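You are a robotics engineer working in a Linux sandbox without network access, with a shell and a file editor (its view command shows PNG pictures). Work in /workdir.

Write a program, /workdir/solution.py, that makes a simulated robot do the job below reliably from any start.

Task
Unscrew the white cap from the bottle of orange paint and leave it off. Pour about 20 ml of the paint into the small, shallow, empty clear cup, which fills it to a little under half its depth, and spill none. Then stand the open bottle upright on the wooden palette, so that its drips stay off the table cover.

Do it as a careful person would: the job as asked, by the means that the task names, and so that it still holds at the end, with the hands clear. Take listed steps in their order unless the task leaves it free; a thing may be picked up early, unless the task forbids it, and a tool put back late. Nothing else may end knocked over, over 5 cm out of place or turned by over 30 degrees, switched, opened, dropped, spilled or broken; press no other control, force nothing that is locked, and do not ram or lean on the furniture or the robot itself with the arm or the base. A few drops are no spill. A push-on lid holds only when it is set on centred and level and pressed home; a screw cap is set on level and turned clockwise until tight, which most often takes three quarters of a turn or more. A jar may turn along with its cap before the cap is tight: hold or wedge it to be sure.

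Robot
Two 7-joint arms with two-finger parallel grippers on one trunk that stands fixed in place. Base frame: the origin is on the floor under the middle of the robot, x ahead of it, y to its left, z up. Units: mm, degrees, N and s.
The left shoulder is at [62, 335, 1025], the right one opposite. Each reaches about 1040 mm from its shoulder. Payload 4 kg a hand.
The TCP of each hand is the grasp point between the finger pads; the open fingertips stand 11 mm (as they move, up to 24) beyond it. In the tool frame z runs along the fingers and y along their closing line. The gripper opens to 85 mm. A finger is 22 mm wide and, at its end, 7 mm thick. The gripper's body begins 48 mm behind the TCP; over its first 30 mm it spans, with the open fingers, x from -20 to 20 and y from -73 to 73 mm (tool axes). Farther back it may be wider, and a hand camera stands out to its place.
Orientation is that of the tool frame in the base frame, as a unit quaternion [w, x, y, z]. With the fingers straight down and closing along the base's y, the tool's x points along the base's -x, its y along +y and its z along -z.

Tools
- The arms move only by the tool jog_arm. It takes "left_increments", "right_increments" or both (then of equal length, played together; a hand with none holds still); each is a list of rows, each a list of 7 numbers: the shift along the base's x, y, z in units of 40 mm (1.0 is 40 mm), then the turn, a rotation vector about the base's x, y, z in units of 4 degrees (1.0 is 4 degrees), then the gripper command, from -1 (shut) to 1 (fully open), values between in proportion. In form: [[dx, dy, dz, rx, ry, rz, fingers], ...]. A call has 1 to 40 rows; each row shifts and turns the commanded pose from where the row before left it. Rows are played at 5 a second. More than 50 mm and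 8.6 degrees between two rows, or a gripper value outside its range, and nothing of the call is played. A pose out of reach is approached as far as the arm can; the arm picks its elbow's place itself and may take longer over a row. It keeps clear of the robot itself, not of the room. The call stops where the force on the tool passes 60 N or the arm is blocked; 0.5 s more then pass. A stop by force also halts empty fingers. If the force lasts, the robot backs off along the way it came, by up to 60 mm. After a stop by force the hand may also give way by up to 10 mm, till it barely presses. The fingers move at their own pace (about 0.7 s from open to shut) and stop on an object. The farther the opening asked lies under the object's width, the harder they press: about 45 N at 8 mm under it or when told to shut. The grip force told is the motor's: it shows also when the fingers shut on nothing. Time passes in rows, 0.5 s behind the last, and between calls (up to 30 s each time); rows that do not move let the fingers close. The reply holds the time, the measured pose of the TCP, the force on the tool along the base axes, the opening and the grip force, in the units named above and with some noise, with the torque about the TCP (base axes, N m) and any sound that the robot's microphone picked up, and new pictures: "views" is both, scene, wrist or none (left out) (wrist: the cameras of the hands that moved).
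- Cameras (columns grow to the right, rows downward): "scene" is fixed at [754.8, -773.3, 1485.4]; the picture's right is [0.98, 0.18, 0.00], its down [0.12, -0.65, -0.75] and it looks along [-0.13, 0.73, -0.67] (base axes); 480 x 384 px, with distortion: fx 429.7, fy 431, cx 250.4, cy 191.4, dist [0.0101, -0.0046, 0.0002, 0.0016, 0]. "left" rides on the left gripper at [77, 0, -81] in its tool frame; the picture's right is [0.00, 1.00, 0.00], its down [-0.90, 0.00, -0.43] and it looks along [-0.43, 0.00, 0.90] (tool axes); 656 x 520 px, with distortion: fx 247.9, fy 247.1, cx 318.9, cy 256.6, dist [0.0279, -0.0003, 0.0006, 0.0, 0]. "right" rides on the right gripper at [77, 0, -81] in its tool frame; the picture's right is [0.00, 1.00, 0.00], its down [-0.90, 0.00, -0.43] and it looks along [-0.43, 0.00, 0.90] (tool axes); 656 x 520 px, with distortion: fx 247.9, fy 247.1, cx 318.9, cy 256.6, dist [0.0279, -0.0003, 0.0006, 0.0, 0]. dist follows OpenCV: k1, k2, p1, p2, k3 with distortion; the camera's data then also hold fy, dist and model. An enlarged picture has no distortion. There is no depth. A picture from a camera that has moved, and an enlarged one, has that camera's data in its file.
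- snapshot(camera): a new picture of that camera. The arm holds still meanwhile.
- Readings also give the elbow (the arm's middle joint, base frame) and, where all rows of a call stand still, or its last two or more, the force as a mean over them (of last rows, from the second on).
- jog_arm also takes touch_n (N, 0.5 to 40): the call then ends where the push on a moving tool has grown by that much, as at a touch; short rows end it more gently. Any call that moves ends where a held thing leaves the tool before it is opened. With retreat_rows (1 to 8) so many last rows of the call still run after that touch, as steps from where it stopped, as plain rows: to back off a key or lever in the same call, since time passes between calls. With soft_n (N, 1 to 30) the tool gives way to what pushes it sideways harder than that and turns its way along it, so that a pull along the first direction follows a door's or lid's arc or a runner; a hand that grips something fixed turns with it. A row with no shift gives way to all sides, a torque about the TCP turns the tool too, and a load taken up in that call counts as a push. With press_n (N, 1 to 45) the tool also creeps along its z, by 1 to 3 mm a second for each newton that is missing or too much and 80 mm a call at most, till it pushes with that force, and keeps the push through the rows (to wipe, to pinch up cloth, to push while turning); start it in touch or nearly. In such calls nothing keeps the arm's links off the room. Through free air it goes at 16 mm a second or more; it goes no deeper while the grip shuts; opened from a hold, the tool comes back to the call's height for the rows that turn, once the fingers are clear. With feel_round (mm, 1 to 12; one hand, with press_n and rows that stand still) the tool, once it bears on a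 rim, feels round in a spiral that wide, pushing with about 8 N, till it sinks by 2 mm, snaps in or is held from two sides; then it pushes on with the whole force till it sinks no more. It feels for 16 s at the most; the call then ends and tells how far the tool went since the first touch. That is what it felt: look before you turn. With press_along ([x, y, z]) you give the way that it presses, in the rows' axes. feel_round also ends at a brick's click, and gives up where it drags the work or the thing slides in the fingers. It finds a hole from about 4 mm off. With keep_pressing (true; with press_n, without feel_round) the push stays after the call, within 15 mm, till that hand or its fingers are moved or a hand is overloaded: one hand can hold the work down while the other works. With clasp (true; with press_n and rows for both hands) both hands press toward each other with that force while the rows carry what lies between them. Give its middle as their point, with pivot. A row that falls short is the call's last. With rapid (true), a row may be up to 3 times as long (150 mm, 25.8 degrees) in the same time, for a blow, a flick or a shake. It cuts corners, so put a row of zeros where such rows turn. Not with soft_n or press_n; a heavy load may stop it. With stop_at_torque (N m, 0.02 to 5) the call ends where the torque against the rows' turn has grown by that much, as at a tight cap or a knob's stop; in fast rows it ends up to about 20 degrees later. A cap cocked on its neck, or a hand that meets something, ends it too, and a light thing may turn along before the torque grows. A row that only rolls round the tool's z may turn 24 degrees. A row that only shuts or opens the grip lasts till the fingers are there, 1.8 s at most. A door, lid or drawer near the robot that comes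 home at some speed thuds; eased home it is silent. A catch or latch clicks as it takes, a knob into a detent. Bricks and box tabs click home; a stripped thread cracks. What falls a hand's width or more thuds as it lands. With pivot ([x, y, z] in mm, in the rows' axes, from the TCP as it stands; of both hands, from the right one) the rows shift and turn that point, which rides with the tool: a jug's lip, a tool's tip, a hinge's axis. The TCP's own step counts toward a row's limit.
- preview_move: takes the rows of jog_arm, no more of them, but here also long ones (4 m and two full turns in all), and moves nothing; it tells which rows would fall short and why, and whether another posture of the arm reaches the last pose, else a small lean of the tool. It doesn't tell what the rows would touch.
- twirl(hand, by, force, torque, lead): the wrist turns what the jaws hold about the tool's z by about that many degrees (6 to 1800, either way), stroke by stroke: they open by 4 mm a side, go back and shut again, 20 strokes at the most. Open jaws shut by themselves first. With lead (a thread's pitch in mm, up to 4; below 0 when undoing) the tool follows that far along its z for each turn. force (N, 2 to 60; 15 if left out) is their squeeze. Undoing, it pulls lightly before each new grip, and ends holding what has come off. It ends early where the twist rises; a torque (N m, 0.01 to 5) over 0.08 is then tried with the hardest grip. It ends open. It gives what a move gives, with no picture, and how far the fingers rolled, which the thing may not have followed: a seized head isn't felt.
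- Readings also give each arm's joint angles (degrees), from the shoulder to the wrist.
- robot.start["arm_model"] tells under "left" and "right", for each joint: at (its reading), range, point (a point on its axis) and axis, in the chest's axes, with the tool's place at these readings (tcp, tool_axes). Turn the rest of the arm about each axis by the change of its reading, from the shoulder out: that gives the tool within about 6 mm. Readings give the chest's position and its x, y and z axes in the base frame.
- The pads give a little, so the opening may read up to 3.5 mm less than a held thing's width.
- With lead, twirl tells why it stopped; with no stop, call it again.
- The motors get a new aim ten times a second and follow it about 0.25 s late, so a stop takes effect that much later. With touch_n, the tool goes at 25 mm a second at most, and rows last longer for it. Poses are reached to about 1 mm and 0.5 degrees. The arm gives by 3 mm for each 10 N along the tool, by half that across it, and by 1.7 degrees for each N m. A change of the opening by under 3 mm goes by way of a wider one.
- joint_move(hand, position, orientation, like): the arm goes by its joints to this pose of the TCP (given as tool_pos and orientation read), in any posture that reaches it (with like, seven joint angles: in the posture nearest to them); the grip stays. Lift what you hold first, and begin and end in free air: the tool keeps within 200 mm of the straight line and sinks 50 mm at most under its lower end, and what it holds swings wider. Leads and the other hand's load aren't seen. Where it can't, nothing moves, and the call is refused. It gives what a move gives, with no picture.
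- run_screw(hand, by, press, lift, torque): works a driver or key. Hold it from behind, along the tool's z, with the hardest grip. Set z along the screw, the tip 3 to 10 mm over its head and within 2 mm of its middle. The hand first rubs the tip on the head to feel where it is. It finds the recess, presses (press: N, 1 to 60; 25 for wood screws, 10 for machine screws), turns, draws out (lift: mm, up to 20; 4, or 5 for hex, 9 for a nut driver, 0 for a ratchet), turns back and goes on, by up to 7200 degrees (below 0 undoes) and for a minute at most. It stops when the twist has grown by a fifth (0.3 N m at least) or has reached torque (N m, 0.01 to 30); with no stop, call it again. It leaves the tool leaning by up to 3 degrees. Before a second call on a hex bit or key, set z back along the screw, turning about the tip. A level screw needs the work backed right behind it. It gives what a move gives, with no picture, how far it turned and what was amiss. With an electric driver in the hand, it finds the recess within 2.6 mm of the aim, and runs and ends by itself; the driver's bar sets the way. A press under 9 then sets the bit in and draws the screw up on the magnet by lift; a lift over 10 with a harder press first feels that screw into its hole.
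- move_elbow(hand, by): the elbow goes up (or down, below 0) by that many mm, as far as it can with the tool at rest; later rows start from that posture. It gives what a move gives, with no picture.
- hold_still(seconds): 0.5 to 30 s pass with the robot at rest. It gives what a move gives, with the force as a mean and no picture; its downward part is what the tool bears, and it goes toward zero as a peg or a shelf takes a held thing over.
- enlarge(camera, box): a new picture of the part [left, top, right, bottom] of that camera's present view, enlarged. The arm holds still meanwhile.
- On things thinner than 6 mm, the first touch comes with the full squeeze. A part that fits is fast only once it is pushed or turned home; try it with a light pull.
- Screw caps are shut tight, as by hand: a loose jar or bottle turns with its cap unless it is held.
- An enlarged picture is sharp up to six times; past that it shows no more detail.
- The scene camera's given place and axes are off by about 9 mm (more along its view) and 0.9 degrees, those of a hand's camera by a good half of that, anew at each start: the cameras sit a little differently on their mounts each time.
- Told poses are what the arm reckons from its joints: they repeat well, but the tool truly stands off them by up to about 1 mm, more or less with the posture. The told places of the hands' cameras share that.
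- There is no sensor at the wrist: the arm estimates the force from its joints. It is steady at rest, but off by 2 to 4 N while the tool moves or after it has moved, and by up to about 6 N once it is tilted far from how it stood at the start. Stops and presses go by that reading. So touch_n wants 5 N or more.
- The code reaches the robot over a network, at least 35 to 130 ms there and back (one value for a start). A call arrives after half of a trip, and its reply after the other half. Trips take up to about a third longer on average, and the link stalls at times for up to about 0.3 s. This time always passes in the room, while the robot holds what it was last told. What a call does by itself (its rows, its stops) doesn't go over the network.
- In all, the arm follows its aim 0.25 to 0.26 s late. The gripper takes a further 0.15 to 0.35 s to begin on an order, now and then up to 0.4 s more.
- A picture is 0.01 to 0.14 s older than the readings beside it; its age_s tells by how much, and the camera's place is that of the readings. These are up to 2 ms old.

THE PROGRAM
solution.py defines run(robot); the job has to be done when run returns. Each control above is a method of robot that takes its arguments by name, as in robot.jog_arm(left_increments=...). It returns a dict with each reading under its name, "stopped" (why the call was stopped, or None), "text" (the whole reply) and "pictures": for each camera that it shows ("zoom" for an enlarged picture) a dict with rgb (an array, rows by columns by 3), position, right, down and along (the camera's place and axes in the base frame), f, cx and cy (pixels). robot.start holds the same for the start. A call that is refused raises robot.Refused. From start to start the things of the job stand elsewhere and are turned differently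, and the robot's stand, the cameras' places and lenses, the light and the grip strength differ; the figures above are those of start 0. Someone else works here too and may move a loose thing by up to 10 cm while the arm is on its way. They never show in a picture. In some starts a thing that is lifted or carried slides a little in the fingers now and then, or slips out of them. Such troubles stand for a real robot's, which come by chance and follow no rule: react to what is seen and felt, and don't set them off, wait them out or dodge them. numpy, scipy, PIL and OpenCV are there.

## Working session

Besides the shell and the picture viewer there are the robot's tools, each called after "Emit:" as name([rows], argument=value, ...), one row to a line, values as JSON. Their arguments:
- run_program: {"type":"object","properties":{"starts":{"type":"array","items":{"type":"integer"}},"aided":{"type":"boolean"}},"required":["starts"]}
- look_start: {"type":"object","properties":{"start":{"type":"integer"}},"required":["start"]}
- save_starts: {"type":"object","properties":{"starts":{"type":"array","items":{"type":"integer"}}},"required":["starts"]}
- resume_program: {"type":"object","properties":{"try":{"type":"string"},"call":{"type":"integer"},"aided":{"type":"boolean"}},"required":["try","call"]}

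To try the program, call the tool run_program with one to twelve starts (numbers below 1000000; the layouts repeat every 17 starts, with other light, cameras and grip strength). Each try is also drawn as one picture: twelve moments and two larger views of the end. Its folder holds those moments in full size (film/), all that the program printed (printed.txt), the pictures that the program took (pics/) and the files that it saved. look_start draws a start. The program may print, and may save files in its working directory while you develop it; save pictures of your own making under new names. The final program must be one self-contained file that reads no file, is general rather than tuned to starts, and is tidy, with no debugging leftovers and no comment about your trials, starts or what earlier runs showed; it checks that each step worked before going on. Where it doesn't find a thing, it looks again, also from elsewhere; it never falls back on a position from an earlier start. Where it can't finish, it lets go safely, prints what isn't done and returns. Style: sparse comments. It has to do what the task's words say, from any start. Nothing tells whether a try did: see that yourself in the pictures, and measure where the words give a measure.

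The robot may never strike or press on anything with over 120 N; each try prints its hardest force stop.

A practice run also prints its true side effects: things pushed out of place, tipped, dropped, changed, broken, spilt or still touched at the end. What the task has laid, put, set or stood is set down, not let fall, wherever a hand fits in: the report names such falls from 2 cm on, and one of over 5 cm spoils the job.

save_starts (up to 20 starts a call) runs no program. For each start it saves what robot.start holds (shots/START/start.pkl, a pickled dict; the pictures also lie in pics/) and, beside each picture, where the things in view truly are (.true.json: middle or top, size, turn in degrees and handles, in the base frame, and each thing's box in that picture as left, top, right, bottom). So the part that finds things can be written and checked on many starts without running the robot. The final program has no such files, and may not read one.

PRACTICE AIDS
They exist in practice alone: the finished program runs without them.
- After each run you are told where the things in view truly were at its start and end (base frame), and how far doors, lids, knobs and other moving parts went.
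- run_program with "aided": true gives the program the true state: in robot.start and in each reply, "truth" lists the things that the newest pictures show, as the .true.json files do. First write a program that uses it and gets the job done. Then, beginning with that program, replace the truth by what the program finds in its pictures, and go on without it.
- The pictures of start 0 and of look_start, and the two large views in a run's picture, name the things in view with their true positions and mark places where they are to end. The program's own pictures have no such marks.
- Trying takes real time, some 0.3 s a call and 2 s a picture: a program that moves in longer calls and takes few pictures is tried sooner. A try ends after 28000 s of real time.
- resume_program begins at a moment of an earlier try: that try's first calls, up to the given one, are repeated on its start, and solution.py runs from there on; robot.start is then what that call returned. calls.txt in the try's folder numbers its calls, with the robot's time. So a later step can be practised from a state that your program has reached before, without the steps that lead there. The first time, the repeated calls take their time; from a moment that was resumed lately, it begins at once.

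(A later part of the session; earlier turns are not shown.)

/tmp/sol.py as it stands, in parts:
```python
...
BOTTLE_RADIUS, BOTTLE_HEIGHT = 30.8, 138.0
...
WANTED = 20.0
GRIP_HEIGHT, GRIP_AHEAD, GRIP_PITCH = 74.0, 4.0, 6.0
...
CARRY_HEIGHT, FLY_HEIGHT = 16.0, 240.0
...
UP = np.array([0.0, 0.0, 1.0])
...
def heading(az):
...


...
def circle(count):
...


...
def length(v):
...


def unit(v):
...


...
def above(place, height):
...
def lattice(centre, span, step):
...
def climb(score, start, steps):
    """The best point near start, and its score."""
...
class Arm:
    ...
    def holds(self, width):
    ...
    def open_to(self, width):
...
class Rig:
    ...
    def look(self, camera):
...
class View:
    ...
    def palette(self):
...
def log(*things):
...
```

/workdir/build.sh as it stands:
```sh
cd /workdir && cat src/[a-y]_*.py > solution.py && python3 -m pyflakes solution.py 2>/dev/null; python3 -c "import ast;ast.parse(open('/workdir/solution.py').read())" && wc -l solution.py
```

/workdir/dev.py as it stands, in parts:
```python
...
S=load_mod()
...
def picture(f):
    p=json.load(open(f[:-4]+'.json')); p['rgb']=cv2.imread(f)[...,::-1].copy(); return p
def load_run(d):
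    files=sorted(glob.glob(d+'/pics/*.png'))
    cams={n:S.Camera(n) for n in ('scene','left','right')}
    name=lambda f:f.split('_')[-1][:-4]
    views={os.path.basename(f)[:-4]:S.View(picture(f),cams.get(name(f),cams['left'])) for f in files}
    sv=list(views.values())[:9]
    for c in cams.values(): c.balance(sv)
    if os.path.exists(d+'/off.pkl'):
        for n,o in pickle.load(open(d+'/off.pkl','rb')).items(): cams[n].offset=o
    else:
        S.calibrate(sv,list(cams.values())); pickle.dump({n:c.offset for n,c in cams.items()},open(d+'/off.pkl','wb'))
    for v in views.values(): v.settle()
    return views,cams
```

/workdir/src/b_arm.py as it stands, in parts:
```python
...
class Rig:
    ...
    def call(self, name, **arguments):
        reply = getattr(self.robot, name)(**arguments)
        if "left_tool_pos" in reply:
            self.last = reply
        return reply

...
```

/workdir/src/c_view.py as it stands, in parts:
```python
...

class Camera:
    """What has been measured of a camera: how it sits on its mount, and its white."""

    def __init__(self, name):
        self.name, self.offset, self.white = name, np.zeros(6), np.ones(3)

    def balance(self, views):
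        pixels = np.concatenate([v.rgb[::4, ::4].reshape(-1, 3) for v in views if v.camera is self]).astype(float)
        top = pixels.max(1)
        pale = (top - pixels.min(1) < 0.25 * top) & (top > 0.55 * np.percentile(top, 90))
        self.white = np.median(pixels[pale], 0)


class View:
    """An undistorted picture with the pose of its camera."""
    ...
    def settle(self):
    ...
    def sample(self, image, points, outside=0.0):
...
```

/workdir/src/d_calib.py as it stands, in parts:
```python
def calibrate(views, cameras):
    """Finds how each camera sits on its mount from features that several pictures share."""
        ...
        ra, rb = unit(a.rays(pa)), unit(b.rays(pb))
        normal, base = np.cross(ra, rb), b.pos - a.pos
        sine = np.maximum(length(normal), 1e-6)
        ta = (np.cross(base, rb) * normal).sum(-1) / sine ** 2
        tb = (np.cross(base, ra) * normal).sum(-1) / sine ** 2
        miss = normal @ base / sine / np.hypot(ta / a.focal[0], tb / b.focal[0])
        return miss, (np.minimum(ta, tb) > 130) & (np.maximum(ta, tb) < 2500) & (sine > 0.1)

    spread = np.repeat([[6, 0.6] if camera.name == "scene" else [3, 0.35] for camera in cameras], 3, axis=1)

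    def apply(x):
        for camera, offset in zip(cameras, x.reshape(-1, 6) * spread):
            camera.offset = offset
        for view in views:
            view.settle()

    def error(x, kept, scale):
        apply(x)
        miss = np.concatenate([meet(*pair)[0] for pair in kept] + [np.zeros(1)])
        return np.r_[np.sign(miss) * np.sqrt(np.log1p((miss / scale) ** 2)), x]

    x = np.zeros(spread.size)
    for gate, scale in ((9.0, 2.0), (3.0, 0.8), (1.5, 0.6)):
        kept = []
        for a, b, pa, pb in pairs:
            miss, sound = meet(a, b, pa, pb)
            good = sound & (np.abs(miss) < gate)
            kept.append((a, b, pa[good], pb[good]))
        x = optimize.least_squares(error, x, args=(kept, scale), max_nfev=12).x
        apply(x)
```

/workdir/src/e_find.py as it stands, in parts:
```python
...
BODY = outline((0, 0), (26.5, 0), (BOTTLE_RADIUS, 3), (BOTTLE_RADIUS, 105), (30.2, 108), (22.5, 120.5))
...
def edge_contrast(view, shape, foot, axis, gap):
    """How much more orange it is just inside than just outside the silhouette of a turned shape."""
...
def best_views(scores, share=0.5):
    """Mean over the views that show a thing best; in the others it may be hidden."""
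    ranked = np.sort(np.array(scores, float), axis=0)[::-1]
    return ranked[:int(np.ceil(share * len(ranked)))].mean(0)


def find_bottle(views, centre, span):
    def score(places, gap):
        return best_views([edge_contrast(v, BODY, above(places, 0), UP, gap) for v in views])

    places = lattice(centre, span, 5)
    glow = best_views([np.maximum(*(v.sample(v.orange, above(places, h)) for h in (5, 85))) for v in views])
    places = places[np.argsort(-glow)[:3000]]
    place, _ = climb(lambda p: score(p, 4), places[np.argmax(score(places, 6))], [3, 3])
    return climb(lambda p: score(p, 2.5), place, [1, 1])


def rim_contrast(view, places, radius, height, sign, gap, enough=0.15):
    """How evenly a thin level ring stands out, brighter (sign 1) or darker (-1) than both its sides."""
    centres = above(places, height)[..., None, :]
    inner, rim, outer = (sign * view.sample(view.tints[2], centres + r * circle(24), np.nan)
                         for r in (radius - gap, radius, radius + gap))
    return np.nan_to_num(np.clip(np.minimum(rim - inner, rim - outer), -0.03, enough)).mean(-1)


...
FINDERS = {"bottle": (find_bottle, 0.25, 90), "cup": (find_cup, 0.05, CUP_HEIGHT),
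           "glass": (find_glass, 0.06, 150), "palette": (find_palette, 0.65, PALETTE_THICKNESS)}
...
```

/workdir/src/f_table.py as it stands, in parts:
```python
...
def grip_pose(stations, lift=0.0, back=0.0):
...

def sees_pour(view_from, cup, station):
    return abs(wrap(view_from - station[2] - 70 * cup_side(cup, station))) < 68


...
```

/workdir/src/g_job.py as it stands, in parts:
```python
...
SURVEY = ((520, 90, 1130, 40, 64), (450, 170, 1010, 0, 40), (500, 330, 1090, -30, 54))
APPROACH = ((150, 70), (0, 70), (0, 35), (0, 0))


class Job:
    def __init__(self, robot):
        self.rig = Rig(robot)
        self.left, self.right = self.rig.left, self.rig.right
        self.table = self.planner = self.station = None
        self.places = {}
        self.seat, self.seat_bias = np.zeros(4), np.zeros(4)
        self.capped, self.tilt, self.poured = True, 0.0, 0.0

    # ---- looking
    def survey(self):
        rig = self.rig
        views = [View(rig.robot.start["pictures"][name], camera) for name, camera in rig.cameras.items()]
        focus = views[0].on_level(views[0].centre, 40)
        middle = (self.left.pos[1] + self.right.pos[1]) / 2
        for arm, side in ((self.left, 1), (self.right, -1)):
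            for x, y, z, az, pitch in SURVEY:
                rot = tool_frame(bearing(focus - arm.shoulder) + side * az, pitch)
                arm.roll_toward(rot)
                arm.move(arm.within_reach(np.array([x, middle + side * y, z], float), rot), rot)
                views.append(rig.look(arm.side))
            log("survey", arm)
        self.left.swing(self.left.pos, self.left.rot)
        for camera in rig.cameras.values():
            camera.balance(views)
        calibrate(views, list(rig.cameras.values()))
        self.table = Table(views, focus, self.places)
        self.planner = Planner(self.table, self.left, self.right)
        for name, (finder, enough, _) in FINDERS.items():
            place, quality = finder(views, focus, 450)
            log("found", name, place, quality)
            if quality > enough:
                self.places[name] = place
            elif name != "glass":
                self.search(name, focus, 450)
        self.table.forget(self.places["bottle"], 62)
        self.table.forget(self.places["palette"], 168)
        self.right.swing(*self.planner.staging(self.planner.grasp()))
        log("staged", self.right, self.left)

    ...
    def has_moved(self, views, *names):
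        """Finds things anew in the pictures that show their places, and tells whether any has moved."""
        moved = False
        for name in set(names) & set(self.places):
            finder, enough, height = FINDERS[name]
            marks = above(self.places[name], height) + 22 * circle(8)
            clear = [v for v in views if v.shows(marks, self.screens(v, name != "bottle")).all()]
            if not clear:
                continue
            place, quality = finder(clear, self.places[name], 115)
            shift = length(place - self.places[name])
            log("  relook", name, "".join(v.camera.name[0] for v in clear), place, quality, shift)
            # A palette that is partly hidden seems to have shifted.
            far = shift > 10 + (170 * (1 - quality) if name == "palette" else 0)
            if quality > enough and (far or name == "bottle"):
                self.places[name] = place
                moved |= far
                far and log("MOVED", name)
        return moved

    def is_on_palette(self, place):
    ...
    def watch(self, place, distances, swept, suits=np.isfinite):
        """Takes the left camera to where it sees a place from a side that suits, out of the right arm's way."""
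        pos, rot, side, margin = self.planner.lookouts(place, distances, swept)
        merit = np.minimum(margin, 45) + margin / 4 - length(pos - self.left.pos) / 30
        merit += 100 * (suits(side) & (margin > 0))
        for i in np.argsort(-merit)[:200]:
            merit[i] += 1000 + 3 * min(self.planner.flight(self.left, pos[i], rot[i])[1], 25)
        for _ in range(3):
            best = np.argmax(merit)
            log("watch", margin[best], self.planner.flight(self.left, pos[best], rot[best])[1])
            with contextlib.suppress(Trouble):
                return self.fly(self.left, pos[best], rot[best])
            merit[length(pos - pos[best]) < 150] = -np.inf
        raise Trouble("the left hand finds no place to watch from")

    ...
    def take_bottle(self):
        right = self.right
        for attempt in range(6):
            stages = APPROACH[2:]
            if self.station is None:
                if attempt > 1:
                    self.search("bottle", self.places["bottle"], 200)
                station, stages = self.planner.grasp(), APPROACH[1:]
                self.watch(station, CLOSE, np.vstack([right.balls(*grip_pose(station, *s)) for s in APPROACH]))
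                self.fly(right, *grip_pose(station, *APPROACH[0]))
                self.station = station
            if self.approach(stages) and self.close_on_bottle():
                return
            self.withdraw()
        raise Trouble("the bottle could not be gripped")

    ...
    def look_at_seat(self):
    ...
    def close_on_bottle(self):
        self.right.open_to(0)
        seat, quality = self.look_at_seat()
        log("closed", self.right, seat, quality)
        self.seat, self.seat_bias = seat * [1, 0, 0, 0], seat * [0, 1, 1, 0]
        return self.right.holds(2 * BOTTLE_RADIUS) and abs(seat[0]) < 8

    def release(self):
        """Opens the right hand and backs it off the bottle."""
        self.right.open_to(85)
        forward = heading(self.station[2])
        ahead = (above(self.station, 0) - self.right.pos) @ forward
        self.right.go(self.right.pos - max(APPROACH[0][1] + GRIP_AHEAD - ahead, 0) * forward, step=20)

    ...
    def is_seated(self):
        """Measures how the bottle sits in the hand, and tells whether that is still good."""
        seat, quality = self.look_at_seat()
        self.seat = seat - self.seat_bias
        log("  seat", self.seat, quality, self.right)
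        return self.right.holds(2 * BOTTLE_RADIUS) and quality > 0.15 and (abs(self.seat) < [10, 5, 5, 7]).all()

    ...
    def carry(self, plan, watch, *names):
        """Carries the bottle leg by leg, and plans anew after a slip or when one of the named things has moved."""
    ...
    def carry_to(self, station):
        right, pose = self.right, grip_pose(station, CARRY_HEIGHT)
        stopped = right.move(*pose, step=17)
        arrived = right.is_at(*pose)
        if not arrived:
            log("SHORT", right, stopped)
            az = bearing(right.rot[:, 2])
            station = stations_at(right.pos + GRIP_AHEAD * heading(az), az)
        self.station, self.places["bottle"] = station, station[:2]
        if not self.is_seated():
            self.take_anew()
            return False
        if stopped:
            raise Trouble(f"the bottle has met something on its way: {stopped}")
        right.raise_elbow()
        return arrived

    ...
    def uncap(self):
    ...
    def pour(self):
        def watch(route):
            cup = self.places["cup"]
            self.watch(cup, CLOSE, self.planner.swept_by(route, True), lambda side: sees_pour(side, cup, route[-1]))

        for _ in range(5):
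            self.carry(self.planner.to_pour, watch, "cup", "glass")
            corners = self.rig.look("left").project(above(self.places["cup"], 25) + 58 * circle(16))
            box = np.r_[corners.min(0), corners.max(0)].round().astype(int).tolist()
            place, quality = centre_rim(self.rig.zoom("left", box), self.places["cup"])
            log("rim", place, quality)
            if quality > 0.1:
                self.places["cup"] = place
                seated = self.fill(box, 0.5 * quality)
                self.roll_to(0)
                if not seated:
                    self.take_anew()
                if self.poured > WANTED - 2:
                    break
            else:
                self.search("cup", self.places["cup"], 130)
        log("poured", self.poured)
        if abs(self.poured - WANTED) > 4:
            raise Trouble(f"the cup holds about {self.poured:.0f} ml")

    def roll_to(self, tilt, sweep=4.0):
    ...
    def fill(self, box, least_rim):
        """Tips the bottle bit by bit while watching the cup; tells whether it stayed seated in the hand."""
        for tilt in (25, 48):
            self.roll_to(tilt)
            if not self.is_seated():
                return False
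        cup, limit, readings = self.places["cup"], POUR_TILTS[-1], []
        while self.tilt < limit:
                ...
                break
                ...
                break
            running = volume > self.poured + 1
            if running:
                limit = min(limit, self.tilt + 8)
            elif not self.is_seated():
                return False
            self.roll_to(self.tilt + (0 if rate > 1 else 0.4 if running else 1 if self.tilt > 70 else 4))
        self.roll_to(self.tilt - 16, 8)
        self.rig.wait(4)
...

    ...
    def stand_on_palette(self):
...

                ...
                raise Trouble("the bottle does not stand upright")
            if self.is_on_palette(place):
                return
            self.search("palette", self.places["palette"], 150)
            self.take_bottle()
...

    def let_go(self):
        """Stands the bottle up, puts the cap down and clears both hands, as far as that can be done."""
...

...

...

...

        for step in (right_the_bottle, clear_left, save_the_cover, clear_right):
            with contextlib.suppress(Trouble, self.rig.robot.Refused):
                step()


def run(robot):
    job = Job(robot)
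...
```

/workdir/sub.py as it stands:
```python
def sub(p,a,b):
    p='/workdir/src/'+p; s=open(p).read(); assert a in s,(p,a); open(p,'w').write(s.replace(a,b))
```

```bash
cd /workdir && cp -r src /tmp/src_016 && cat > /tmp/e1.py <<'E'
import sys; sys.path.insert(0,'/workdir')
from sub import sub
sub('c_view.py','''class Camera:
    """What has been measured of a camera: how it sits on its mount, and its white."""

    def __init__(self, name):
        self.name, self.offset, self.white = name, np.zeros(6), np.ones(3)
''','''def finger_outline():
    """Points on the edges of the open fingertips as a hand camera sees them, and the way out at each."""
    edges = (((-11, 42.5, -22), (-11, 42.5, 6), (0, -1, 0)), ((-8, 42.5, 10), (8, 42.5, 10), (0, -1, 0)),
             ((11, 44, 10), (11, 48, 10), (0, 0, 1)))
    finger = np.concatenate([np.linspace([start, out], [end, out], 8) for start, end, out in edges])
    return np.swapaxes(np.concatenate([finger, finger * [1, -1, 1]]), 0, 1)


class Camera:
    """What has been measured of a camera: how it sits on its mount, how sure that is, and its white."""

    def __init__(self, name):
        self.name, self.white = name, np.ones(3)
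        self.offset, self.doubt = np.zeros(6), np.array([6, 6, 10, 0.6, 0.6, 0.6])

    def locate(self, views, pos, rot):
        """Finds a hand camera's place from the fingers, which stay dark while all else changes between pictures."""
        view = views[-1]
        light = cv2.GaussianBlur(np.log(np.max([v.rgb.mean(-1) for v in views], 0) + 4), (0, 0), 0.8)
        points, outward = finger_outline() @ rot.T

        def score(shifts, gap):
            edge = pos + points - (shifts @ view.told_rot.T)[..., None, :]
            step = view.sample(light, edge + gap * outward) - view.sample(light, edge - gap * outward)
            return np.clip(step, -0.3, 1).mean(-1)

        shifts = np.array(list(itertools.product(range(-14, 15, 2), range(-14, 15, 2), range(-33, 34, 3))), float)
        shift, _ = climb(partial(score, gap=1.2), shifts[np.argmax(score(shifts, 2))], [1, 1, 2])
        shift, quality = climb(partial(score, gap=0.6), shift, [0.5, 0.5, 1])
        log("fingers", shift, quality)
        if quality > 0.25:
            self.offset[:3], self.doubt = shift, np.array([1, 1, 1, 0.4, 0.4, 0.4])
''')
sub('d_calib.py','''    spread = np.repeat([[6, 0.6] if camera.name == "scene" else [3, 0.35] for camera in cameras], 3, axis=1)

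    def apply(x):
        for camera, offset in zip(cameras, x.reshape(-1, 6) * spread):
''','''    guess, doubt = np.array([c.offset for c in cameras]), np.array([c.doubt for c in cameras])

    def apply(x):
        for camera, offset in zip(cameras, guess + x.reshape(-1, 6) * doubt):
''')
sub('d_calib.py','''    x = np.zeros(spread.size)
''','''    x = np.zeros(guess.size)
    apply(x)
''')
sub('g_job.py','''                views.append(rig.look(arm.side))
''','''                views.append(rig.look(arm.side))
            rig.cameras[arm.side].locate([v for v in views if v.camera.name == arm.side], arm.pos, arm.rot)
''')
sub('e_find.py','''def find_bottle(views, centre, span):
    def score(places, gap):
        return best_views([edge_contrast(v, BODY, above(places, 0), UP, gap) for v in views])

    places = lattice(centre, span, 5)
    glow = best_views([np.maximum(*(v.sample(v.orange, above(places, h)) for h in (5, 85))) for v in views])
    places = places[np.argsort(-glow)[:3000]]
    place, _ = climb(lambda p: score(p, 4), places[np.argmax(score(places, 6))], [3, 3])
    return climb(lambda p: score(p, 2.5), place, [1, 1])
''','''def find_bottle(views, centre, span):
    """Where the bottle is at the height of the grip; it may lean a little, as on the palette's edge."""
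    def score(places, gap, lean=np.zeros(2)):
        axis = unit(np.r_[np.radians(lean), 1])
        foot = above(places, GRIP_HEIGHT + 0.5 * length(lean)) - GRIP_HEIGHT * axis
        return best_views([edge_contrast(v, BODY, foot, axis, gap) for v in views]) - length(lean) / 60

    places = lattice(centre, span, 5)
    glow = best_views([np.maximum(*(v.sample(v.orange, above(places, h)) for h in (5, 85))) for v in views])
    places = places[np.argsort(-glow)[:3000]]
    place, _ = climb(lambda p: score(p, 4), places[np.argmax(score(places, 6))], [3, 3])
    upright = climb(lambda p: score(p, 2.5), place, [1, 1])
    leaning = [climb(lambda p: score(p[:2], 2.5, p[2:]), np.r_[place, lean], [3, 3, 2, 2])
               for lean in 5 * circle(4)[:, :2]]
    best, quality = max([upright, *leaning], key=lambda fit: fit[1])
    return best[:2], quality
''')
E
python3 /tmp/e1.py && cat > /tmp/e2.py <<'E'
s=open('/workdir/dev.py').read()
i=s.index('def load_run(d):')
s=s[:i]+'''def load_run(d,fresh=False):
    from scipy.spatial.transform import Rotation
    files=sorted(glob.glob(d+'/pics/*.png'))
    cams={n:S.Camera(n) for n in ('scene','left','right')}
    name=lambda f:f.split('_')[-1][:-4]
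    views={os.path.basename(f)[:-4]:S.View(picture(f),cams.get(name(f),cams['left'])) for f in files}
    sv=list(views.values())[:9]
    for c in cams.values(): c.balance(sv)
    if os.path.exists(d+'/off2.pkl') and not fresh:
        for n,o in pickle.load(open(d+'/off2.pkl','rb')).items(): cams[n].offset=o
    else:
        sp=f"/workdir/shots/{int(d.split('start')[1])}/start.pkl"
        if os.path.exists(sp):
            st=pickle.load(open(sp,'rb'))
            for side in ('left','right'):
                rot=Rotation.from_quat(np.roll(st[side+'_orientation'],-1)).as_matrix(); pos=np.array(st[side+'_tool_pos'])
                cams[side].locate([v for v in sv if v.camera.name==side][::-1],pos,rot)
        S.calibrate(sv,list(cams.values())); pickle.dump({n:c.offset for n,c in cams.items()},open(d+'/off2.pkl','wb'))
    for v in views.values(): v.settle()
    return views,cams
S.log=lambda *a:None
def truth(d):
    n=int(d.split('start')[1]); T={}
    for f in glob.glob(f'/workdir/shots/{n}/pics/*.true.json'):
        T.update({t['name']:np.array(t['centre'][:2]) for t in json.load(open(f))['things']})
    return T
'''
open('/workdir/dev.py','w').write(s)
E
python3 /tmp/e2.py && cat > t25.py <<'E'
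from dev import *
from multiprocessing import Pool
def one(d):
    T=truth(d)
    if 'paint bottle' not in T: return d
    views,cams=load_run(d,True)
    sv=list(views.values())[:9]; out=d[5:]
    for nm,key in (('bottle','paint bottle'),('cup','portion cup')):
        t=time.process_time(); p,q=S.FINDERS[nm][0](sv,T[key]+7,450); out+=f" {nm} {p-T[key]} {q:.2f} {time.process_time()-t:.1f}s"
    near=[v for k,v in list(views.items())[9:] if 'right' in k][:3]
    for v in near:
        t=time.process_time(); p,q=S.find_bottle([v],T['paint bottle']+3,115); out+=f" | {p-T['paint bottle']} {q:.2f}"
    return out+f" {time.process_time()-t:.1f}s"
with Pool(4) as P:
    for o in P.imap(one,sorted(glob.glob('runs/01[456]_*'))): print(o,flush=True)
E
nproc; OMP_NUM_THREADS=1 python3 t25.py
```

```text
2
014_start0 bottle [-0.4 -2.3] 0.53 1.1s cup [ 0.2 -1.5] 0.11 2.8s | [-0.7 -2.1] 0.51 | [ 0.4 -1.9] 0.73 | [-0.8 -2.4] 0.70 0.1s
014_start10 bottle [0.9 1.4] 0.46 1.2s cup [0.6 0.5] 0.12 2.4s | [1.8 1.3] 0.55 | [1.4 2.3] 0.74 | [2.  2.5] 0.73 0.2s
014_start16 bottle [-0.7  0.6] 0.42 1.2s cup [-0.2  0.2] 0.08 2.7s | [3.  2.5] 0.52 | [1.6 2.3] 0.71 | [2.  1.9] 0.74 0.2s
runs/014_start5
014_start7 bottle [0.6 0.3] 0.53 1.1s cup [0.7 0. ] 0.12 2.6s | [1.7 3. ] 0.60 | [1.3 1.6] 0.80 | [1.7 2.8] 0.80 0.2s
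014_start9 bottle [1.6 1.6] 0.49 1.1s cup [0.5 1.3] 0.08 2.6s | [ 0.2 -1.2] 0.38 | [ 0.6 -0.7] 0.64 | [ 0.8 -1.2] 0.58 0.1s
015_start1 bottle [0.3 0.4] 0.61 1.1s cup [0.9 1.1] 0.12 2.6s | [1.3 0.5] 0.66 | [2.5 0.9] 0.91 | [2.2 1.1] 0.86 0.2s
015_start11 bottle [-0.1  0.1] 0.47 1.1s cup [-0.1 -0.2] 0.09 2.3s | [-1.   0.3] 0.40 | [-0.7 -0.4] 0.58 | [-1.1  0. ] 0.52 0.1s
015_start12 bottle [0.3 0.3] 0.56 1.1s cup [0.7 0.9] 0.10 2.3s | [1.  2.6] 0.43 | [0.3 0.8] 0.63 | [0.5 0.8] 0.63 0.1s
015_start13 bottle [ 1.7 -0.1] 0.52 1.1s cup [ 1.1 -0.1] 0.11 2.5s | [2.  0.2] 0.46 | [1.8 0.1] 0.73 | [2.9 0.4] 0.66 0.2s
015_start14 bottle [0.9 0.5] 0.60 1.1s cup [0.8 0.4] 0.11 2.4s | [0.9 1.9] 0.49 | [1.5 1.5] 0.71 | [2.5 1.4] 0.69 0.2s
015_start15 bottle [ 1.1 -1.6] 0.54 1.2s cup [ 1.3 -1.8] 0.11 2.5s | [-1.6  0.7] 0.49 | [-1.8 -0.1] 0.62 | [-1.4 -1. ] 0.60 0.2s
015_start27 bottle [1.2 0.4] 0.52 1.1s cup [0.6 0. ] 0.13 2.3s | [3.1 1.4] 0.61 | [2.1 1.5] 0.79 | [2.9 2. ] 0.79 0.1s
015_start3 bottle [0.9 2.5] 0.51 1.3s cup [0.3 2.8] 0.11 2.2s | [0.5 4.3] 0.54 | [0.2 4. ] 0.75 | [-0.7  3.4] 0.69 0.2s
015_start36 bottle [1.8 0.4] 0.49 1.2s cup [0.9 0.7] 0.11 2.3s | [1.7 1. ] 0.58 | [1.7 1.9] 0.82 | [1.7 1.6] 0.77 0.2s
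runs/015_start4
015_start6 bottle [-1.3  0.1] 0.55 1.2s cup [-1.4  0.1] 0.10 2.3s | [ 0.8 -0.6] 0.58 | [ 1.9 -0.7] 0.84 | [ 2.3 -1.1] 0.80 0.1s
015_start8 bottle [0.4 1.4] 0.52 1.1s cup [0.3 1.8] 0.09 2.4s | [2.3 0.3] 0.48 | [3.1 0.7] 0.75 | [ 2.8 -0.1] 0.68 0.1s
016_start100 bottle [-0.8  0.3] 0.56 1.0s cup [-0.5  1.9] 0.10 2.5s | [1.  3.3] 0.45 | [1.3 3.3] 0.60 | [1.1 3.5] 0.59 0.1s
016_start101 bottle [0.7 0.7] 0.47 1.1s cup [0.6 0.4] 0.11 2.3s | [3.6 1.7] 0.53 | [3.7 2. ] 0.82 | [3.3 2.1] 0.78 0.1s
016_start102 bottle [ 1.4 -2. ] 0.49 1.2s cup [0.9 1.6] 0.10 2.3s | [ 1.7 -0.7] 0.49 | [3.1 0. ] 0.72 | [ 3.  -0.4] 0.68 0.1s
016_start103 bottle [-1.5  0.2] 0.54 1.2s cup [-1.2  0.3] 0.11 2.2s | [-0.8  0.1] 0.58 | [0.7 1.2] 0.81 | [0.6 1.1] 0.80 0.1s
runs/016_start104
016_start105 bottle [ 0.5 -2.6] 0.54 1.0s cup [ 1.6 -1.3] 0.12 2.3s | [ 2.6 -2.1] 0.65 | [ 2.3 -2.2] 0.92 | [ 2.5 -2.3] 0.87 0.1s
runs/016_start106
016_start107 bottle [ 1.  -0.3] 0.59 1.0s cup [ 1.7 -1.1] 0.09 2.5s | [ 2. -1.] 0.64 | [ 1.7 -0.5] 0.88 | [2.  0.1] 0.85 0.1s
016_start108 bottle [ 0.4 -0.1] 0.49 1.1s cup [-0.5 -0.6] 0.11 2.3s | [5.7 3.7] 0.56 | [4.9 4.2] 0.84 | [5.5 3.9] 0.54 0.1s
016_start109 bottle [-0.4  0.2] 0.49 1.1s cup [-0.  -0.4] 0.13 2.2s | [1.8 3.1] 0.53 | [1.5 2.1] 0.77 | [2.1 2.1] 0.77 0.1s
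016_start110 bottle [-0.1 -1.6] 0.51 1.0s cup [ 1.  -0.8] 0.10 2.2s | [-1.5  0.4] 0.50 | [-1.3 -1.3] 0.73 | [-1.9 -1.6] 0.68 0.1s
016_start111 bottle [1.8 1.5] 0.48 1.1s cup [1.3 1.1] 0.11 2.4s | [2.4 0.2] 0.48 | [2.3 0.1] 0.70 | [2.8 0.2] 0.65 0.1s
```

```bash
cd /workdir && cat > t26.py <<'E'
from dev import *
views,cams=load_run('runs/016_start108'); print({k:c.offset.round(2).tolist() for k,c in cams.items()})
views,cams=load_run('runs/016_start100')
for ks in (('222_left',),('223_right',),('225_left',),('226_right',),('225_left','226_right'),('233_left',),('234_right',),('243_right',),('249_left',)):
    print(ks,*S.find_bottle([views[k] for k in ks],np.array([834.,-150]),115))
E
python3 t26.py
```

```text
{'scene': [2.38, -6.68, 6.16, -0.38, 0.09, -0.31], 'left': [4.51, 0.98, 9.73, 0.13, -0.2, -0.12], 'right': [0.08, -2.32, -17.49, -0.36, -0.08, 0.17]}
('222_left',) [ 835.9 -144.8] 0.5500216763428837
('223_right',) [ 873.9 -136.8] 0.39989074395627394
('225_left',) [ 835.6 -144.4] 0.5036531924824473
('226_right',) [ 863.3 -136.4] 0.42151372019284
('225_left', '226_right') [ 863.3 -136.4] 0.42151372019284
('233_left',) [ 837.7 -149.4] 0.47731923682391225
('234_right',) [ 842.7 -141.9] 0.5542554874760994
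('243_right',) [ 846.5 -140.5] 0.4469641481768069
('249_left',) [ 837.7 -146.9] 0.45702769699690143
```

```bash
cd /workdir && cat > /tmp/e1.py <<'E'
import sys; sys.path.insert(0,'/workdir')
from sub import sub
sub('c_view.py','''        light = cv2.GaussianBlur(np.log(np.max([v.rgb.mean(-1) for v in views], 0) + 4), (0, 0), 0.8)
''','''        light = cv2.GaussianBlur(np.max([v.rgb.mean(-1) for v in views], 0), (0, 0), 0.8)
        light /= np.median(light)
''')
sub('c_view.py','''            step = view.sample(light, edge + gap * outward) - view.sample(light, edge - gap * outward)
            return np.clip(step, -0.3, 1).mean(-1)
''','''            return (view.sample(light, edge + gap * outward) - view.sample(light, edge - gap * outward)).mean(-1)
''')
sub('c_view.py','quality > 0.25:','quality > 0.15:')
sub('c_view.py','np.array([1, 1, 1, 0.4, 0.4, 0.4])','np.array([1, 1, 0.4, 0.4, 0.4, 0.4])')
sub('e_find.py','return ranked[:int(np.ceil(share * len(ranked)))].mean(0)','return ranked[:int(share * len(ranked)) + 1].mean(0)')
s=open('/workdir/src/e_find.py').read()
a=s.index('def find_bottle'); b=s.index('def rim_contrast')
s=s[:a]+'''def find_bottle(views, centre, span):
    """Where the bottle is at the height of the grip; it may lean a little, as on the palette's edge."""
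    def score(fits, gap):
        lean = fits[..., 2:]
        axis = unit(np.radians(lean) @ np.eye(2, 3) + UP)
        foot = above(fits, GRIP_HEIGHT + length(lean) / 2) - GRIP_HEIGHT * axis
        return best_views([edge_contrast(v, BODY, foot, axis, gap) for v in views]) - length(lean) / 60

    def settle(lean):
        fits = np.hstack([places, np.tile(lean, (len(places), 1))])
        fit, _ = climb(partial(score, gap=4), fits[np.argmax(score(fits, 6))], [3, 3, 2, 2])
        return climb(partial(score, gap=2.5), fit, [1, 1, 1, 1])

    places = lattice(centre, span, 5)
    glow = best_views([np.maximum(*(v.sample(v.orange, above(places, h)) for h in (5, 85))) for v in views])
    places = places[np.argsort(-glow)[:int(6 * span)]]
    fit, quality = max(map(settle, [(0, 0), (5, 0), (-5, 0), (0, 5), (0, -5)]), key=lambda found: found[1])
    return fit[:2], quality


'''+s[b:]
open('/workdir/src/e_find.py','w').write(s)
E
python3 /tmp/e1.py; sed -i 's/S.log=lambda \*a:None/S.log=lambda *a:os.environ.get("V") and print(*a)/' dev.py; sed -i 's/Pool(4)/Pool(2)/' t25.py; V=1 OMP_NUM_THREADS=1 python3 t25.py > /tmp/o.txt; grep -v fingers /tmp/o.txt; grep fingers /tmp/o.txt | awk '{print $NF}' | sort -n | sed -n '1p;$p'; python3 t26.py
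```

```text
014_start0 bottle [-0.5 -2.2] 0.53 3.0s cup [ 0.1 -1.7] 0.11 2.4s | [-0.4 -2.1] 0.51 | [ 0.6 -1.9] 0.72 | [-0.6 -2.4] 0.70 0.2s
014_start10 bottle [1.1 1.5] 0.46 2.9s cup [0.7 0.5] 0.13 2.0s | [2.  1.5] 0.55 | [1.6 2.5] 0.74 | [2.2 2.7] 0.73 0.2s
014_start16 bottle [-0.7  0.7] 0.42 3.1s cup [-0.2  0.2] 0.08 2.2s | [3.1 2.6] 0.52 | [1.7 2.4] 0.71 | [2.1 1.9] 0.74 0.2s
runs/014_start5
014_start7 bottle [1.  0.5] 0.53 3.1s cup [1.  0.3] 0.12 2.2s | [2.  3.6] 0.60 | [1.1 1.8] 0.79 | [1.8 3.3] 0.80 0.2s
014_start9 bottle [1.4 1.7] 0.49 3.0s cup [0.4 1.3] 0.08 2.4s | [ 0.5 -1. ] 0.38 | [ 0.9 -0.6] 0.64 | [ 1.1 -1.1] 0.58 0.2s
015_start1 bottle [0.4 0.4] 0.61 3.1s cup [1.  1.3] 0.12 2.4s | [0.9 0.3] 0.66 | [1.9 0.5] 0.91 | [1.9 0.9] 0.86 0.2s
015_start11 bottle [0.  0.1] 0.47 3.0s cup [-0.2  0.1] 0.10 2.1s | [-0.3  0.5] 0.41 | [-0.5 -0.2] 0.58 | [-0.9  0.4] 0.53 0.2s
015_start12 bottle [0.4 0.4] 0.57 3.2s cup [0.7 0.9] 0.10 2.2s | [1.1 2.6] 0.43 | [-0.   0.4] 0.63 | [0.5 0.8] 0.63 0.2s
015_start13 bottle [ 1.7 -0.2] 0.52 3.0s cup [ 1.1 -0.2] 0.11 2.1s | [2.2 0.3] 0.46 | [1.9 0.1] 0.73 | [2.9 0.4] 0.66 0.2s
015_start14 bottle [0.9 0.5] 0.60 3.0s cup [0.8 0.4] 0.11 2.0s | [1.1 1.9] 0.49 | [1.7 1.6] 0.71 | [2.7 1.5] 0.69 0.2s
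015_start15 bottle [ 0.4 -1.4] 0.54 2.9s cup [ 1.3 -1.9] 0.11 2.0s | [-1.6  1. ] 0.49 | [-1.9  0.1] 0.62 | [-1.5 -0.8] 0.60 0.2s
015_start27 bottle [1.1 0.5] 0.52 2.9s cup [0.6 0.1] 0.13 1.9s | [3.1 1.3] 0.61 | [2.1 1.5] 0.79 | [2.9 1.9] 0.79 0.2s
015_start3 bottle [0.9 2.8] 0.51 3.2s cup [0.3 3.3] 0.11 1.9s | [0.2 4. ] 0.54 | [-0.1  3.6] 0.75 | [-1.   2.9] 0.69 0.2s
015_start36 bottle [1.8 0.4] 0.49 3.1s cup [0.9 0.6] 0.11 1.9s | [1.7 1. ] 0.58 | [1.9 2. ] 0.82 | [1.8 1.8] 0.77 0.2s
runs/015_start4
015_start6 bottle [-1.3  0.1] 0.55 3.0s cup [-1.2  0.8] 0.10 2.2s | [ 0.  -0.5] 0.58 | [ 1.1 -0.6] 0.85 | [ 1.5 -0.9] 0.80 0.2s
015_start8 bottle [0.5 1.4] 0.52 3.2s cup [0.4 1.8] 0.09 2.5s | [1.9 0.3] 0.48 | [2.8 0.7] 0.75 | [ 2.5 -0. ] 0.68 0.2s
016_start100 bottle [-0.8  0.3] 0.56 3.2s cup [-1.   2.3] 0.10 2.4s | [0.9 3.1] 0.45 | [1.2 2.9] 0.60 | [1.  3.5] 0.59 0.2s
016_start101 bottle [0.8 0.7] 0.47 3.4s cup [0.6 0.9] 0.11 2.1s | [3.3 1.5] 0.53 | [3.5 1.8] 0.82 | [3.1 1.9] 0.78 0.2s
016_start102 bottle [ 1.5 -2. ] 0.49 3.4s cup [1.1 1.9] 0.10 2.5s | [ 1.2 -0.7] 0.49 | [ 2.6 -0.2] 0.72 | [ 2.3 -0.5] 0.68 0.3s
016_start103 bottle [-1.5  0.1] 0.54 3.4s cup [-1.2  0.3] 0.11 2.6s | [-0.7  0.1] 0.58 | [0.6 1.2] 0.81 | [0.5 1.1] 0.80 0.3s
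runs/016_start104
016_start105 bottle [ 0.5 -2.6] 0.54 3.5s cup [ 1.6 -1.5] 0.12 2.5s | [ 2.9 -2.2] 0.65 | [ 2.4 -2.2] 0.91 | [ 2.6 -2.4] 0.87 0.3s
runs/016_start106
016_start107 bottle [ 1.1 -0.3] 0.59 3.8s cup [ 1.8 -1.1] 0.09 2.8s | [ 2. -1.] 0.64 | [ 1.9 -0.4] 0.88 | [2.1 0. ] 0.85 0.3s
016_start108 bottle [ 0.1 -0.1] 0.49 3.6s cup [-0.6 -0.8] 0.10 2.6s | [4.6 2.7] 0.56 | [3.9 3.3] 0.84 | [4.2 2.6] 0.54 0.3s
016_start109 bottle [-0.5  0.1] 0.49 3.7s cup [-0.  -0.5] 0.12 2.6s | [1.7 3. ] 0.53 | [1.7 2.2] 0.78 | [2.  1.9] 0.77 0.2s
016_start110 bottle [-0.2 -1.5] 0.51 3.6s cup [ 1.  -0.7] 0.10 2.4s | [-1.5  0.4] 0.50 | [-1.6 -1.4] 0.73 | [-2.  -1.6] 0.68 0.3s
016_start111 bottle [2.2 1.4] 0.48 3.7s cup [1.4 1.2] 0.10 2.8s | [1.8 0.3] 0.48 | [2.  0.1] 0.71 | [2.3 0.2] 0.65 0.3s
0.27711644768714905
0.43987882137298584
{'scene': [3.14, -7.33, 4.53, -0.35, 0.03, -0.31], 'left': [4.77, 0.88, 7.8, 0.09, -0.22, -0.11], 'right': [-0.04, -2.52, -19.54, -0.4, -0.08, 0.18]}
('222_left',) [ 836.  -144.9] 0.5531691715648163
('223_right',) [ 835.2 -141.4] 0.5293170743883817
('225_left',) [ 835.2 -143.8] 0.5071472095889644
('226_right',) [ 859.7 -135.5] 0.4250650802255502
('225_left', '226_right') [ 834.1 -142.1] 0.4936883766574172
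('233_left',) [ 837.7 -149.4] 0.4780341217050776
('234_right',) [ 842.4 -141.8] 0.5530431126912639
('243_right',) [ 846.4 -140.4] 0.447837095523793
('249_left',) [ 837.7 -147. ] 0.458219217955612
```

```bash
cd /workdir && cat > /tmp/e1.py <<'E'
import sys; sys.path.insert(0,'/workdir')
from sub import sub
g='g_job.py'
sub(g,'''APPROACH = ((150, 70), (0, 70), (0, 35), (0, 0))
''','''APPROACH = ((150, 70), (0, 70), (0, 35), (0, 0))
SEAT_TO_WORK, SEAT_TO_CARRY = (10, 5, 8, 7), (10, 5, 22, 10)
''')
sub(g,'''        self.seat, self.seat_bias = np.zeros(4), np.zeros(4)
        self.capped, self.tilt, self.poured = True, 0.0, 0.0
''','''        self.seat, self.seat_bias, self.seat_limits = np.zeros(4), np.zeros(4), SEAT_TO_WORK
        self.capped, self.tilt, self.poured, self.parked = True, 0.0, 0.0, False
''')
sub(g,'''            # A palette that is partly hidden seems to have shifted.
            far = shift > 10 + (170 * (1 - quality) if name == "palette" else 0)
''','''            # The open hand follows a small shift of the bottle; a partly hidden palette only seems to shift.
            far = shift > {"bottle": 18, "palette": 10 + 170 * (1 - quality)}.get(name, 10)
''')
sub(g,'''        self.right.open_to(0)
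        seat, quality = self.look_at_seat()
        log("closed", self.right, seat, quality)
        self.seat, self.seat_bias = seat * [1, 0, 0, 0], seat * [0, 1, 1, 0]
        return self.right.holds(2 * BOTTLE_RADIUS) and abs(seat[0]) < 8
''','''        self.right.open_to(0)
        if self.capped:
            self.seat_bias = self.look_at_seat()[0] * [0, 1, 1, 0]
        log("closed", self.right, self.seat_bias)
        return self.is_seated() and abs(self.seat[0]) < 8
''')
sub(g,'''        self.right.open_to(85)
        forward = heading(self.station[2])
''','''        self.right.open_to(85)
        self.seat = np.zeros(4)
        forward = heading(self.station[2])
''')
sub(g,'(abs(self.seat) < [10, 5, 5, 7]).all()','(abs(self.seat) < self.seat_limits).all()')
sub(g,'grip_pose(station, CARRY_HEIGHT)\n','grip_pose(station, CARRY_HEIGHT + max(self.seat[2], 0))\n')
sub(g,'''                if self.poured > WANTED - 2:''','''                if self.poured > WANTED - 2.5:''')
sub(g,'''            running = volume > self.poured + 1
            if running:
                limit = min(limit, self.tilt + 8)
            elif not self.is_seated():
                return False
            self.roll_to(self.tilt + (0 if rate > 1 else 0.4 if running else 1 if self.tilt > 70 else 4))
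''','''            if volume > 1.1 * self.poured + 1:
                limit = min(limit, self.tilt + 8)
            elif not self.is_seated():
                return False
            self.roll_to(self.tilt + tilt_step(self.tilt, volume, rate))
''')
sub('f_table.py','''def sees_pour(''','''def tilt_step(tilt, volume, rate):
    """Degrees to tip next: back from a gush, none while it runs, and little once the first drop has come."""
    if rate > 1:
        return -2 if rate > 4 else 0
    if tilt < 70:
        return 4
    return 0.4 if volume > 0.02 else 1


def sees_pour(''')
sub(g,'''        for _ in range(3):
            self.carry(self.planner.to_palette, watch, "palette", "glass")
            log("before", self.is_on_palette(self.station))
''','''        self.seat_limits = SEAT_TO_CARRY
        for _ in range(3):
            self.carry(self.planner.to_palette, watch, "palette", "glass")
''')
sub(g,'''            if self.is_on_palette(place):
                return
''','''            self.parked = self.is_on_palette(place)
            if self.parked:
                return
''')
s=open('/workdir/src/'+g).read()
a=s.index('def run(robot)')
s=s[:a].rstrip('\n')+'''

    def left_undone(self):
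        steps = {"taking the cap off": not self.capped, "pouring 20 ml": abs(self.poured - WANTED) <= 4,
                 "standing the bottle on the palette": self.parked}
        return [step for step, done in steps.items() if not done]


def run(robot):
    job = Job(robot)
    try:
        job.survey()
        job.uncap()
        job.pour()
        job.stand_on_palette()
    except Exception as trouble:
        log("TROUBLE", __import__("traceback").format_exc()[-290:])
        job.let_go()
        print(f"Trouble: {trouble}")
    if job.left_undone():
        print(f"Not done: {', '.join(job.left_undone())}.")
    else:
        print(f"Done: the cap is off, the cup holds about {job.poured:.1f} ml and the bottle stands on the palette.")
'''
s=s.replace('''            with contextlib.suppress(Trouble, self.rig.robot.Refused):
                step()''','''            with contextlib.suppress(Exception):
                step()''')
open('/workdir/src/'+g,'w').write(s)
E
python3 /tmp/e1.py && sed -i "s/|SHORT/|SHORT|TROUBLE|INJECT/" ev.py && sh build.sh; grep -n "snapshot\|jog_arm" runs/016_start100/calls.txt | sed -n 175,200p | cut -c1-80;  sed -n 140,160p runs/016_start111/calls.txt
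```

```text
1377 solution.py
209:209 246.0 s jog_arm
210:210 247.0 s jog_arm
211:211 247.9 s jog_arm
212:212 250.9 s jog_arm
213:213 251.0 s snapshot
214:214 254.3 s jog_arm
215:215 256.7 s jog_arm
216:216 256.8 s snapshot
217:217 256.9 s snapshot
218:218 258.0 s jog_arm
219:219 259.0 s jog_arm
220:220 260.0 s jog_arm
221:221 263.0 s jog_arm
222:222 263.0 s snapshot
223:223 266.4 s jog_arm
224:224 266.4 s snapshot
225:225 266.5 s snapshot
226:226 267.6 s jog_arm
227:227 268.6 s jog_arm
228:228 269.6 s jog_arm
229:229 272.6 s jog_arm
230:230 272.7 s snapshot
231:231 276.0 s jog_arm
232:232 276.1 s snapshot
233:233 276.2 s snapshot
234:234 277.4 s jog_arm
140 180.9 s jog_arm
141 181.0 s enlarge
142 181.0 s snapshot
143 182.2 s jog_arm
144 182.3 s enlarge
145 182.4 s snapshot
146 183.6 s jog_arm
147 183.7 s enlarge
148 183.7 s snapshot
149 184.9 s jog_arm
150 185.0 s enlarge
151 185.1 s snapshot
152 186.3 s jog_arm
153 186.3 s enlarge
154 186.4 s snapshot
155 187.6 s jog_arm
156 187.7 s enlarge
157 187.8 s snapshot
158 188.9 s jog_arm
159 189.0 s enlarge
160 190.0 s jog_arm
```

```bash
cd /workdir && python3 - <<'E'
import pickle
for n in (100,108,111,101,102,103,105,107,109,110,104,106):
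    print(n,pickle.load(open(f'/workdir/shots/{n}/start.pkl','rb'))['left_tool_pos'])
E
cat > src/x_inject.py <<'E'


CASES = {}
def _wrong(method, when):
    inner = getattr(Job, method)
    def outer(self, *a):
        case = CASES.get(tuple(np.round(self.rig.robot.start["left_tool_pos"][:2])), {})
        self.counts = getattr(self, "counts", {})
        phase = method + ("" if method != "carry_to" else "_palette" if self.poured else "_pour" if not self.capped else "_uncap")
        self.counts[phase] = self.counts.get(phase, 0) + 1
        for name, shift in case.get((phase, self.counts[phase]), {}).items():
            if name in self.places:
                self.places[name] = self.places[name] + shift
                log("INJECT", phase, name, shift)
        return inner(self, *a)
    setattr(Job, method, outer)
for _m in ("uncap", "pour", "stand_on_palette", "carry_to", "approach"):
    _wrong(_m, 0)
E
python3 - <<'E'
import pickle,numpy as np
C={102:{("uncap",1):{"bottle":(-70,-60)},("pour",1):{"cup":(-90,-30)},("stand_on_palette",1):{"palette":(-20,90)}},
103:{("approach",1):{"bottle":(10,-95)},("carry_to_pour",2):{"cup":(40,-85)},("carry_to_palette",4):{"palette":(-90,20)}},
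105:{("uncap",1):{"bottle":(90,20),"glass":(60,-60)},("carry_to_pour",1):{"cup":(-70,-60)},("carry_to_palette",7):{"palette":(70,60)}},
107:{("approach",1):{"bottle":(-90,30)},("pour",1):{"cup":(-90,40)},("carry_to_palette",2):{"palette":(-60,-60)}},
109:{("uncap",1):{"bottle":(-30,-90)},("carry_to_pour",3):{"cup":(-95,10)},("stand_on_palette",1):{"palette":(80,50)}}}
D={tuple(np.round(pickle.load(open(f'/workdir/shots/{n}/start.pkl','rb'))['left_tool_pos'][:2]).tolist()):c for n,c in C.items()}
s=open('/workdir/src/x_inject.py').read().replace('CASES = {}','CASES = '+repr(D)); open('/workdir/src/x_inject.py','w').write(s)
E
sh build.sh
```

```text
100 [418.9, 188.5, 1081.5]
108 [444.4, 115.9, 1085.6]
111 [433.7, 152.6, 1080.9]
101 [444.4, 118.5, 1099.2]
102 [430.2, 161.1, 1087.7]
103 [423.6, 177.1, 1094.1]
105 [444.5, 117.9, 1105.1]
107 [424.8, 175.8, 1113.2]
109 [370.6, -63.9, 1139.4]
110 [366.1, 85.9, 1138.3]
104 [512.8, 179.5, 1042.1]
106 [480.1, 254.6, 1068.0]
1395 solution.py
```

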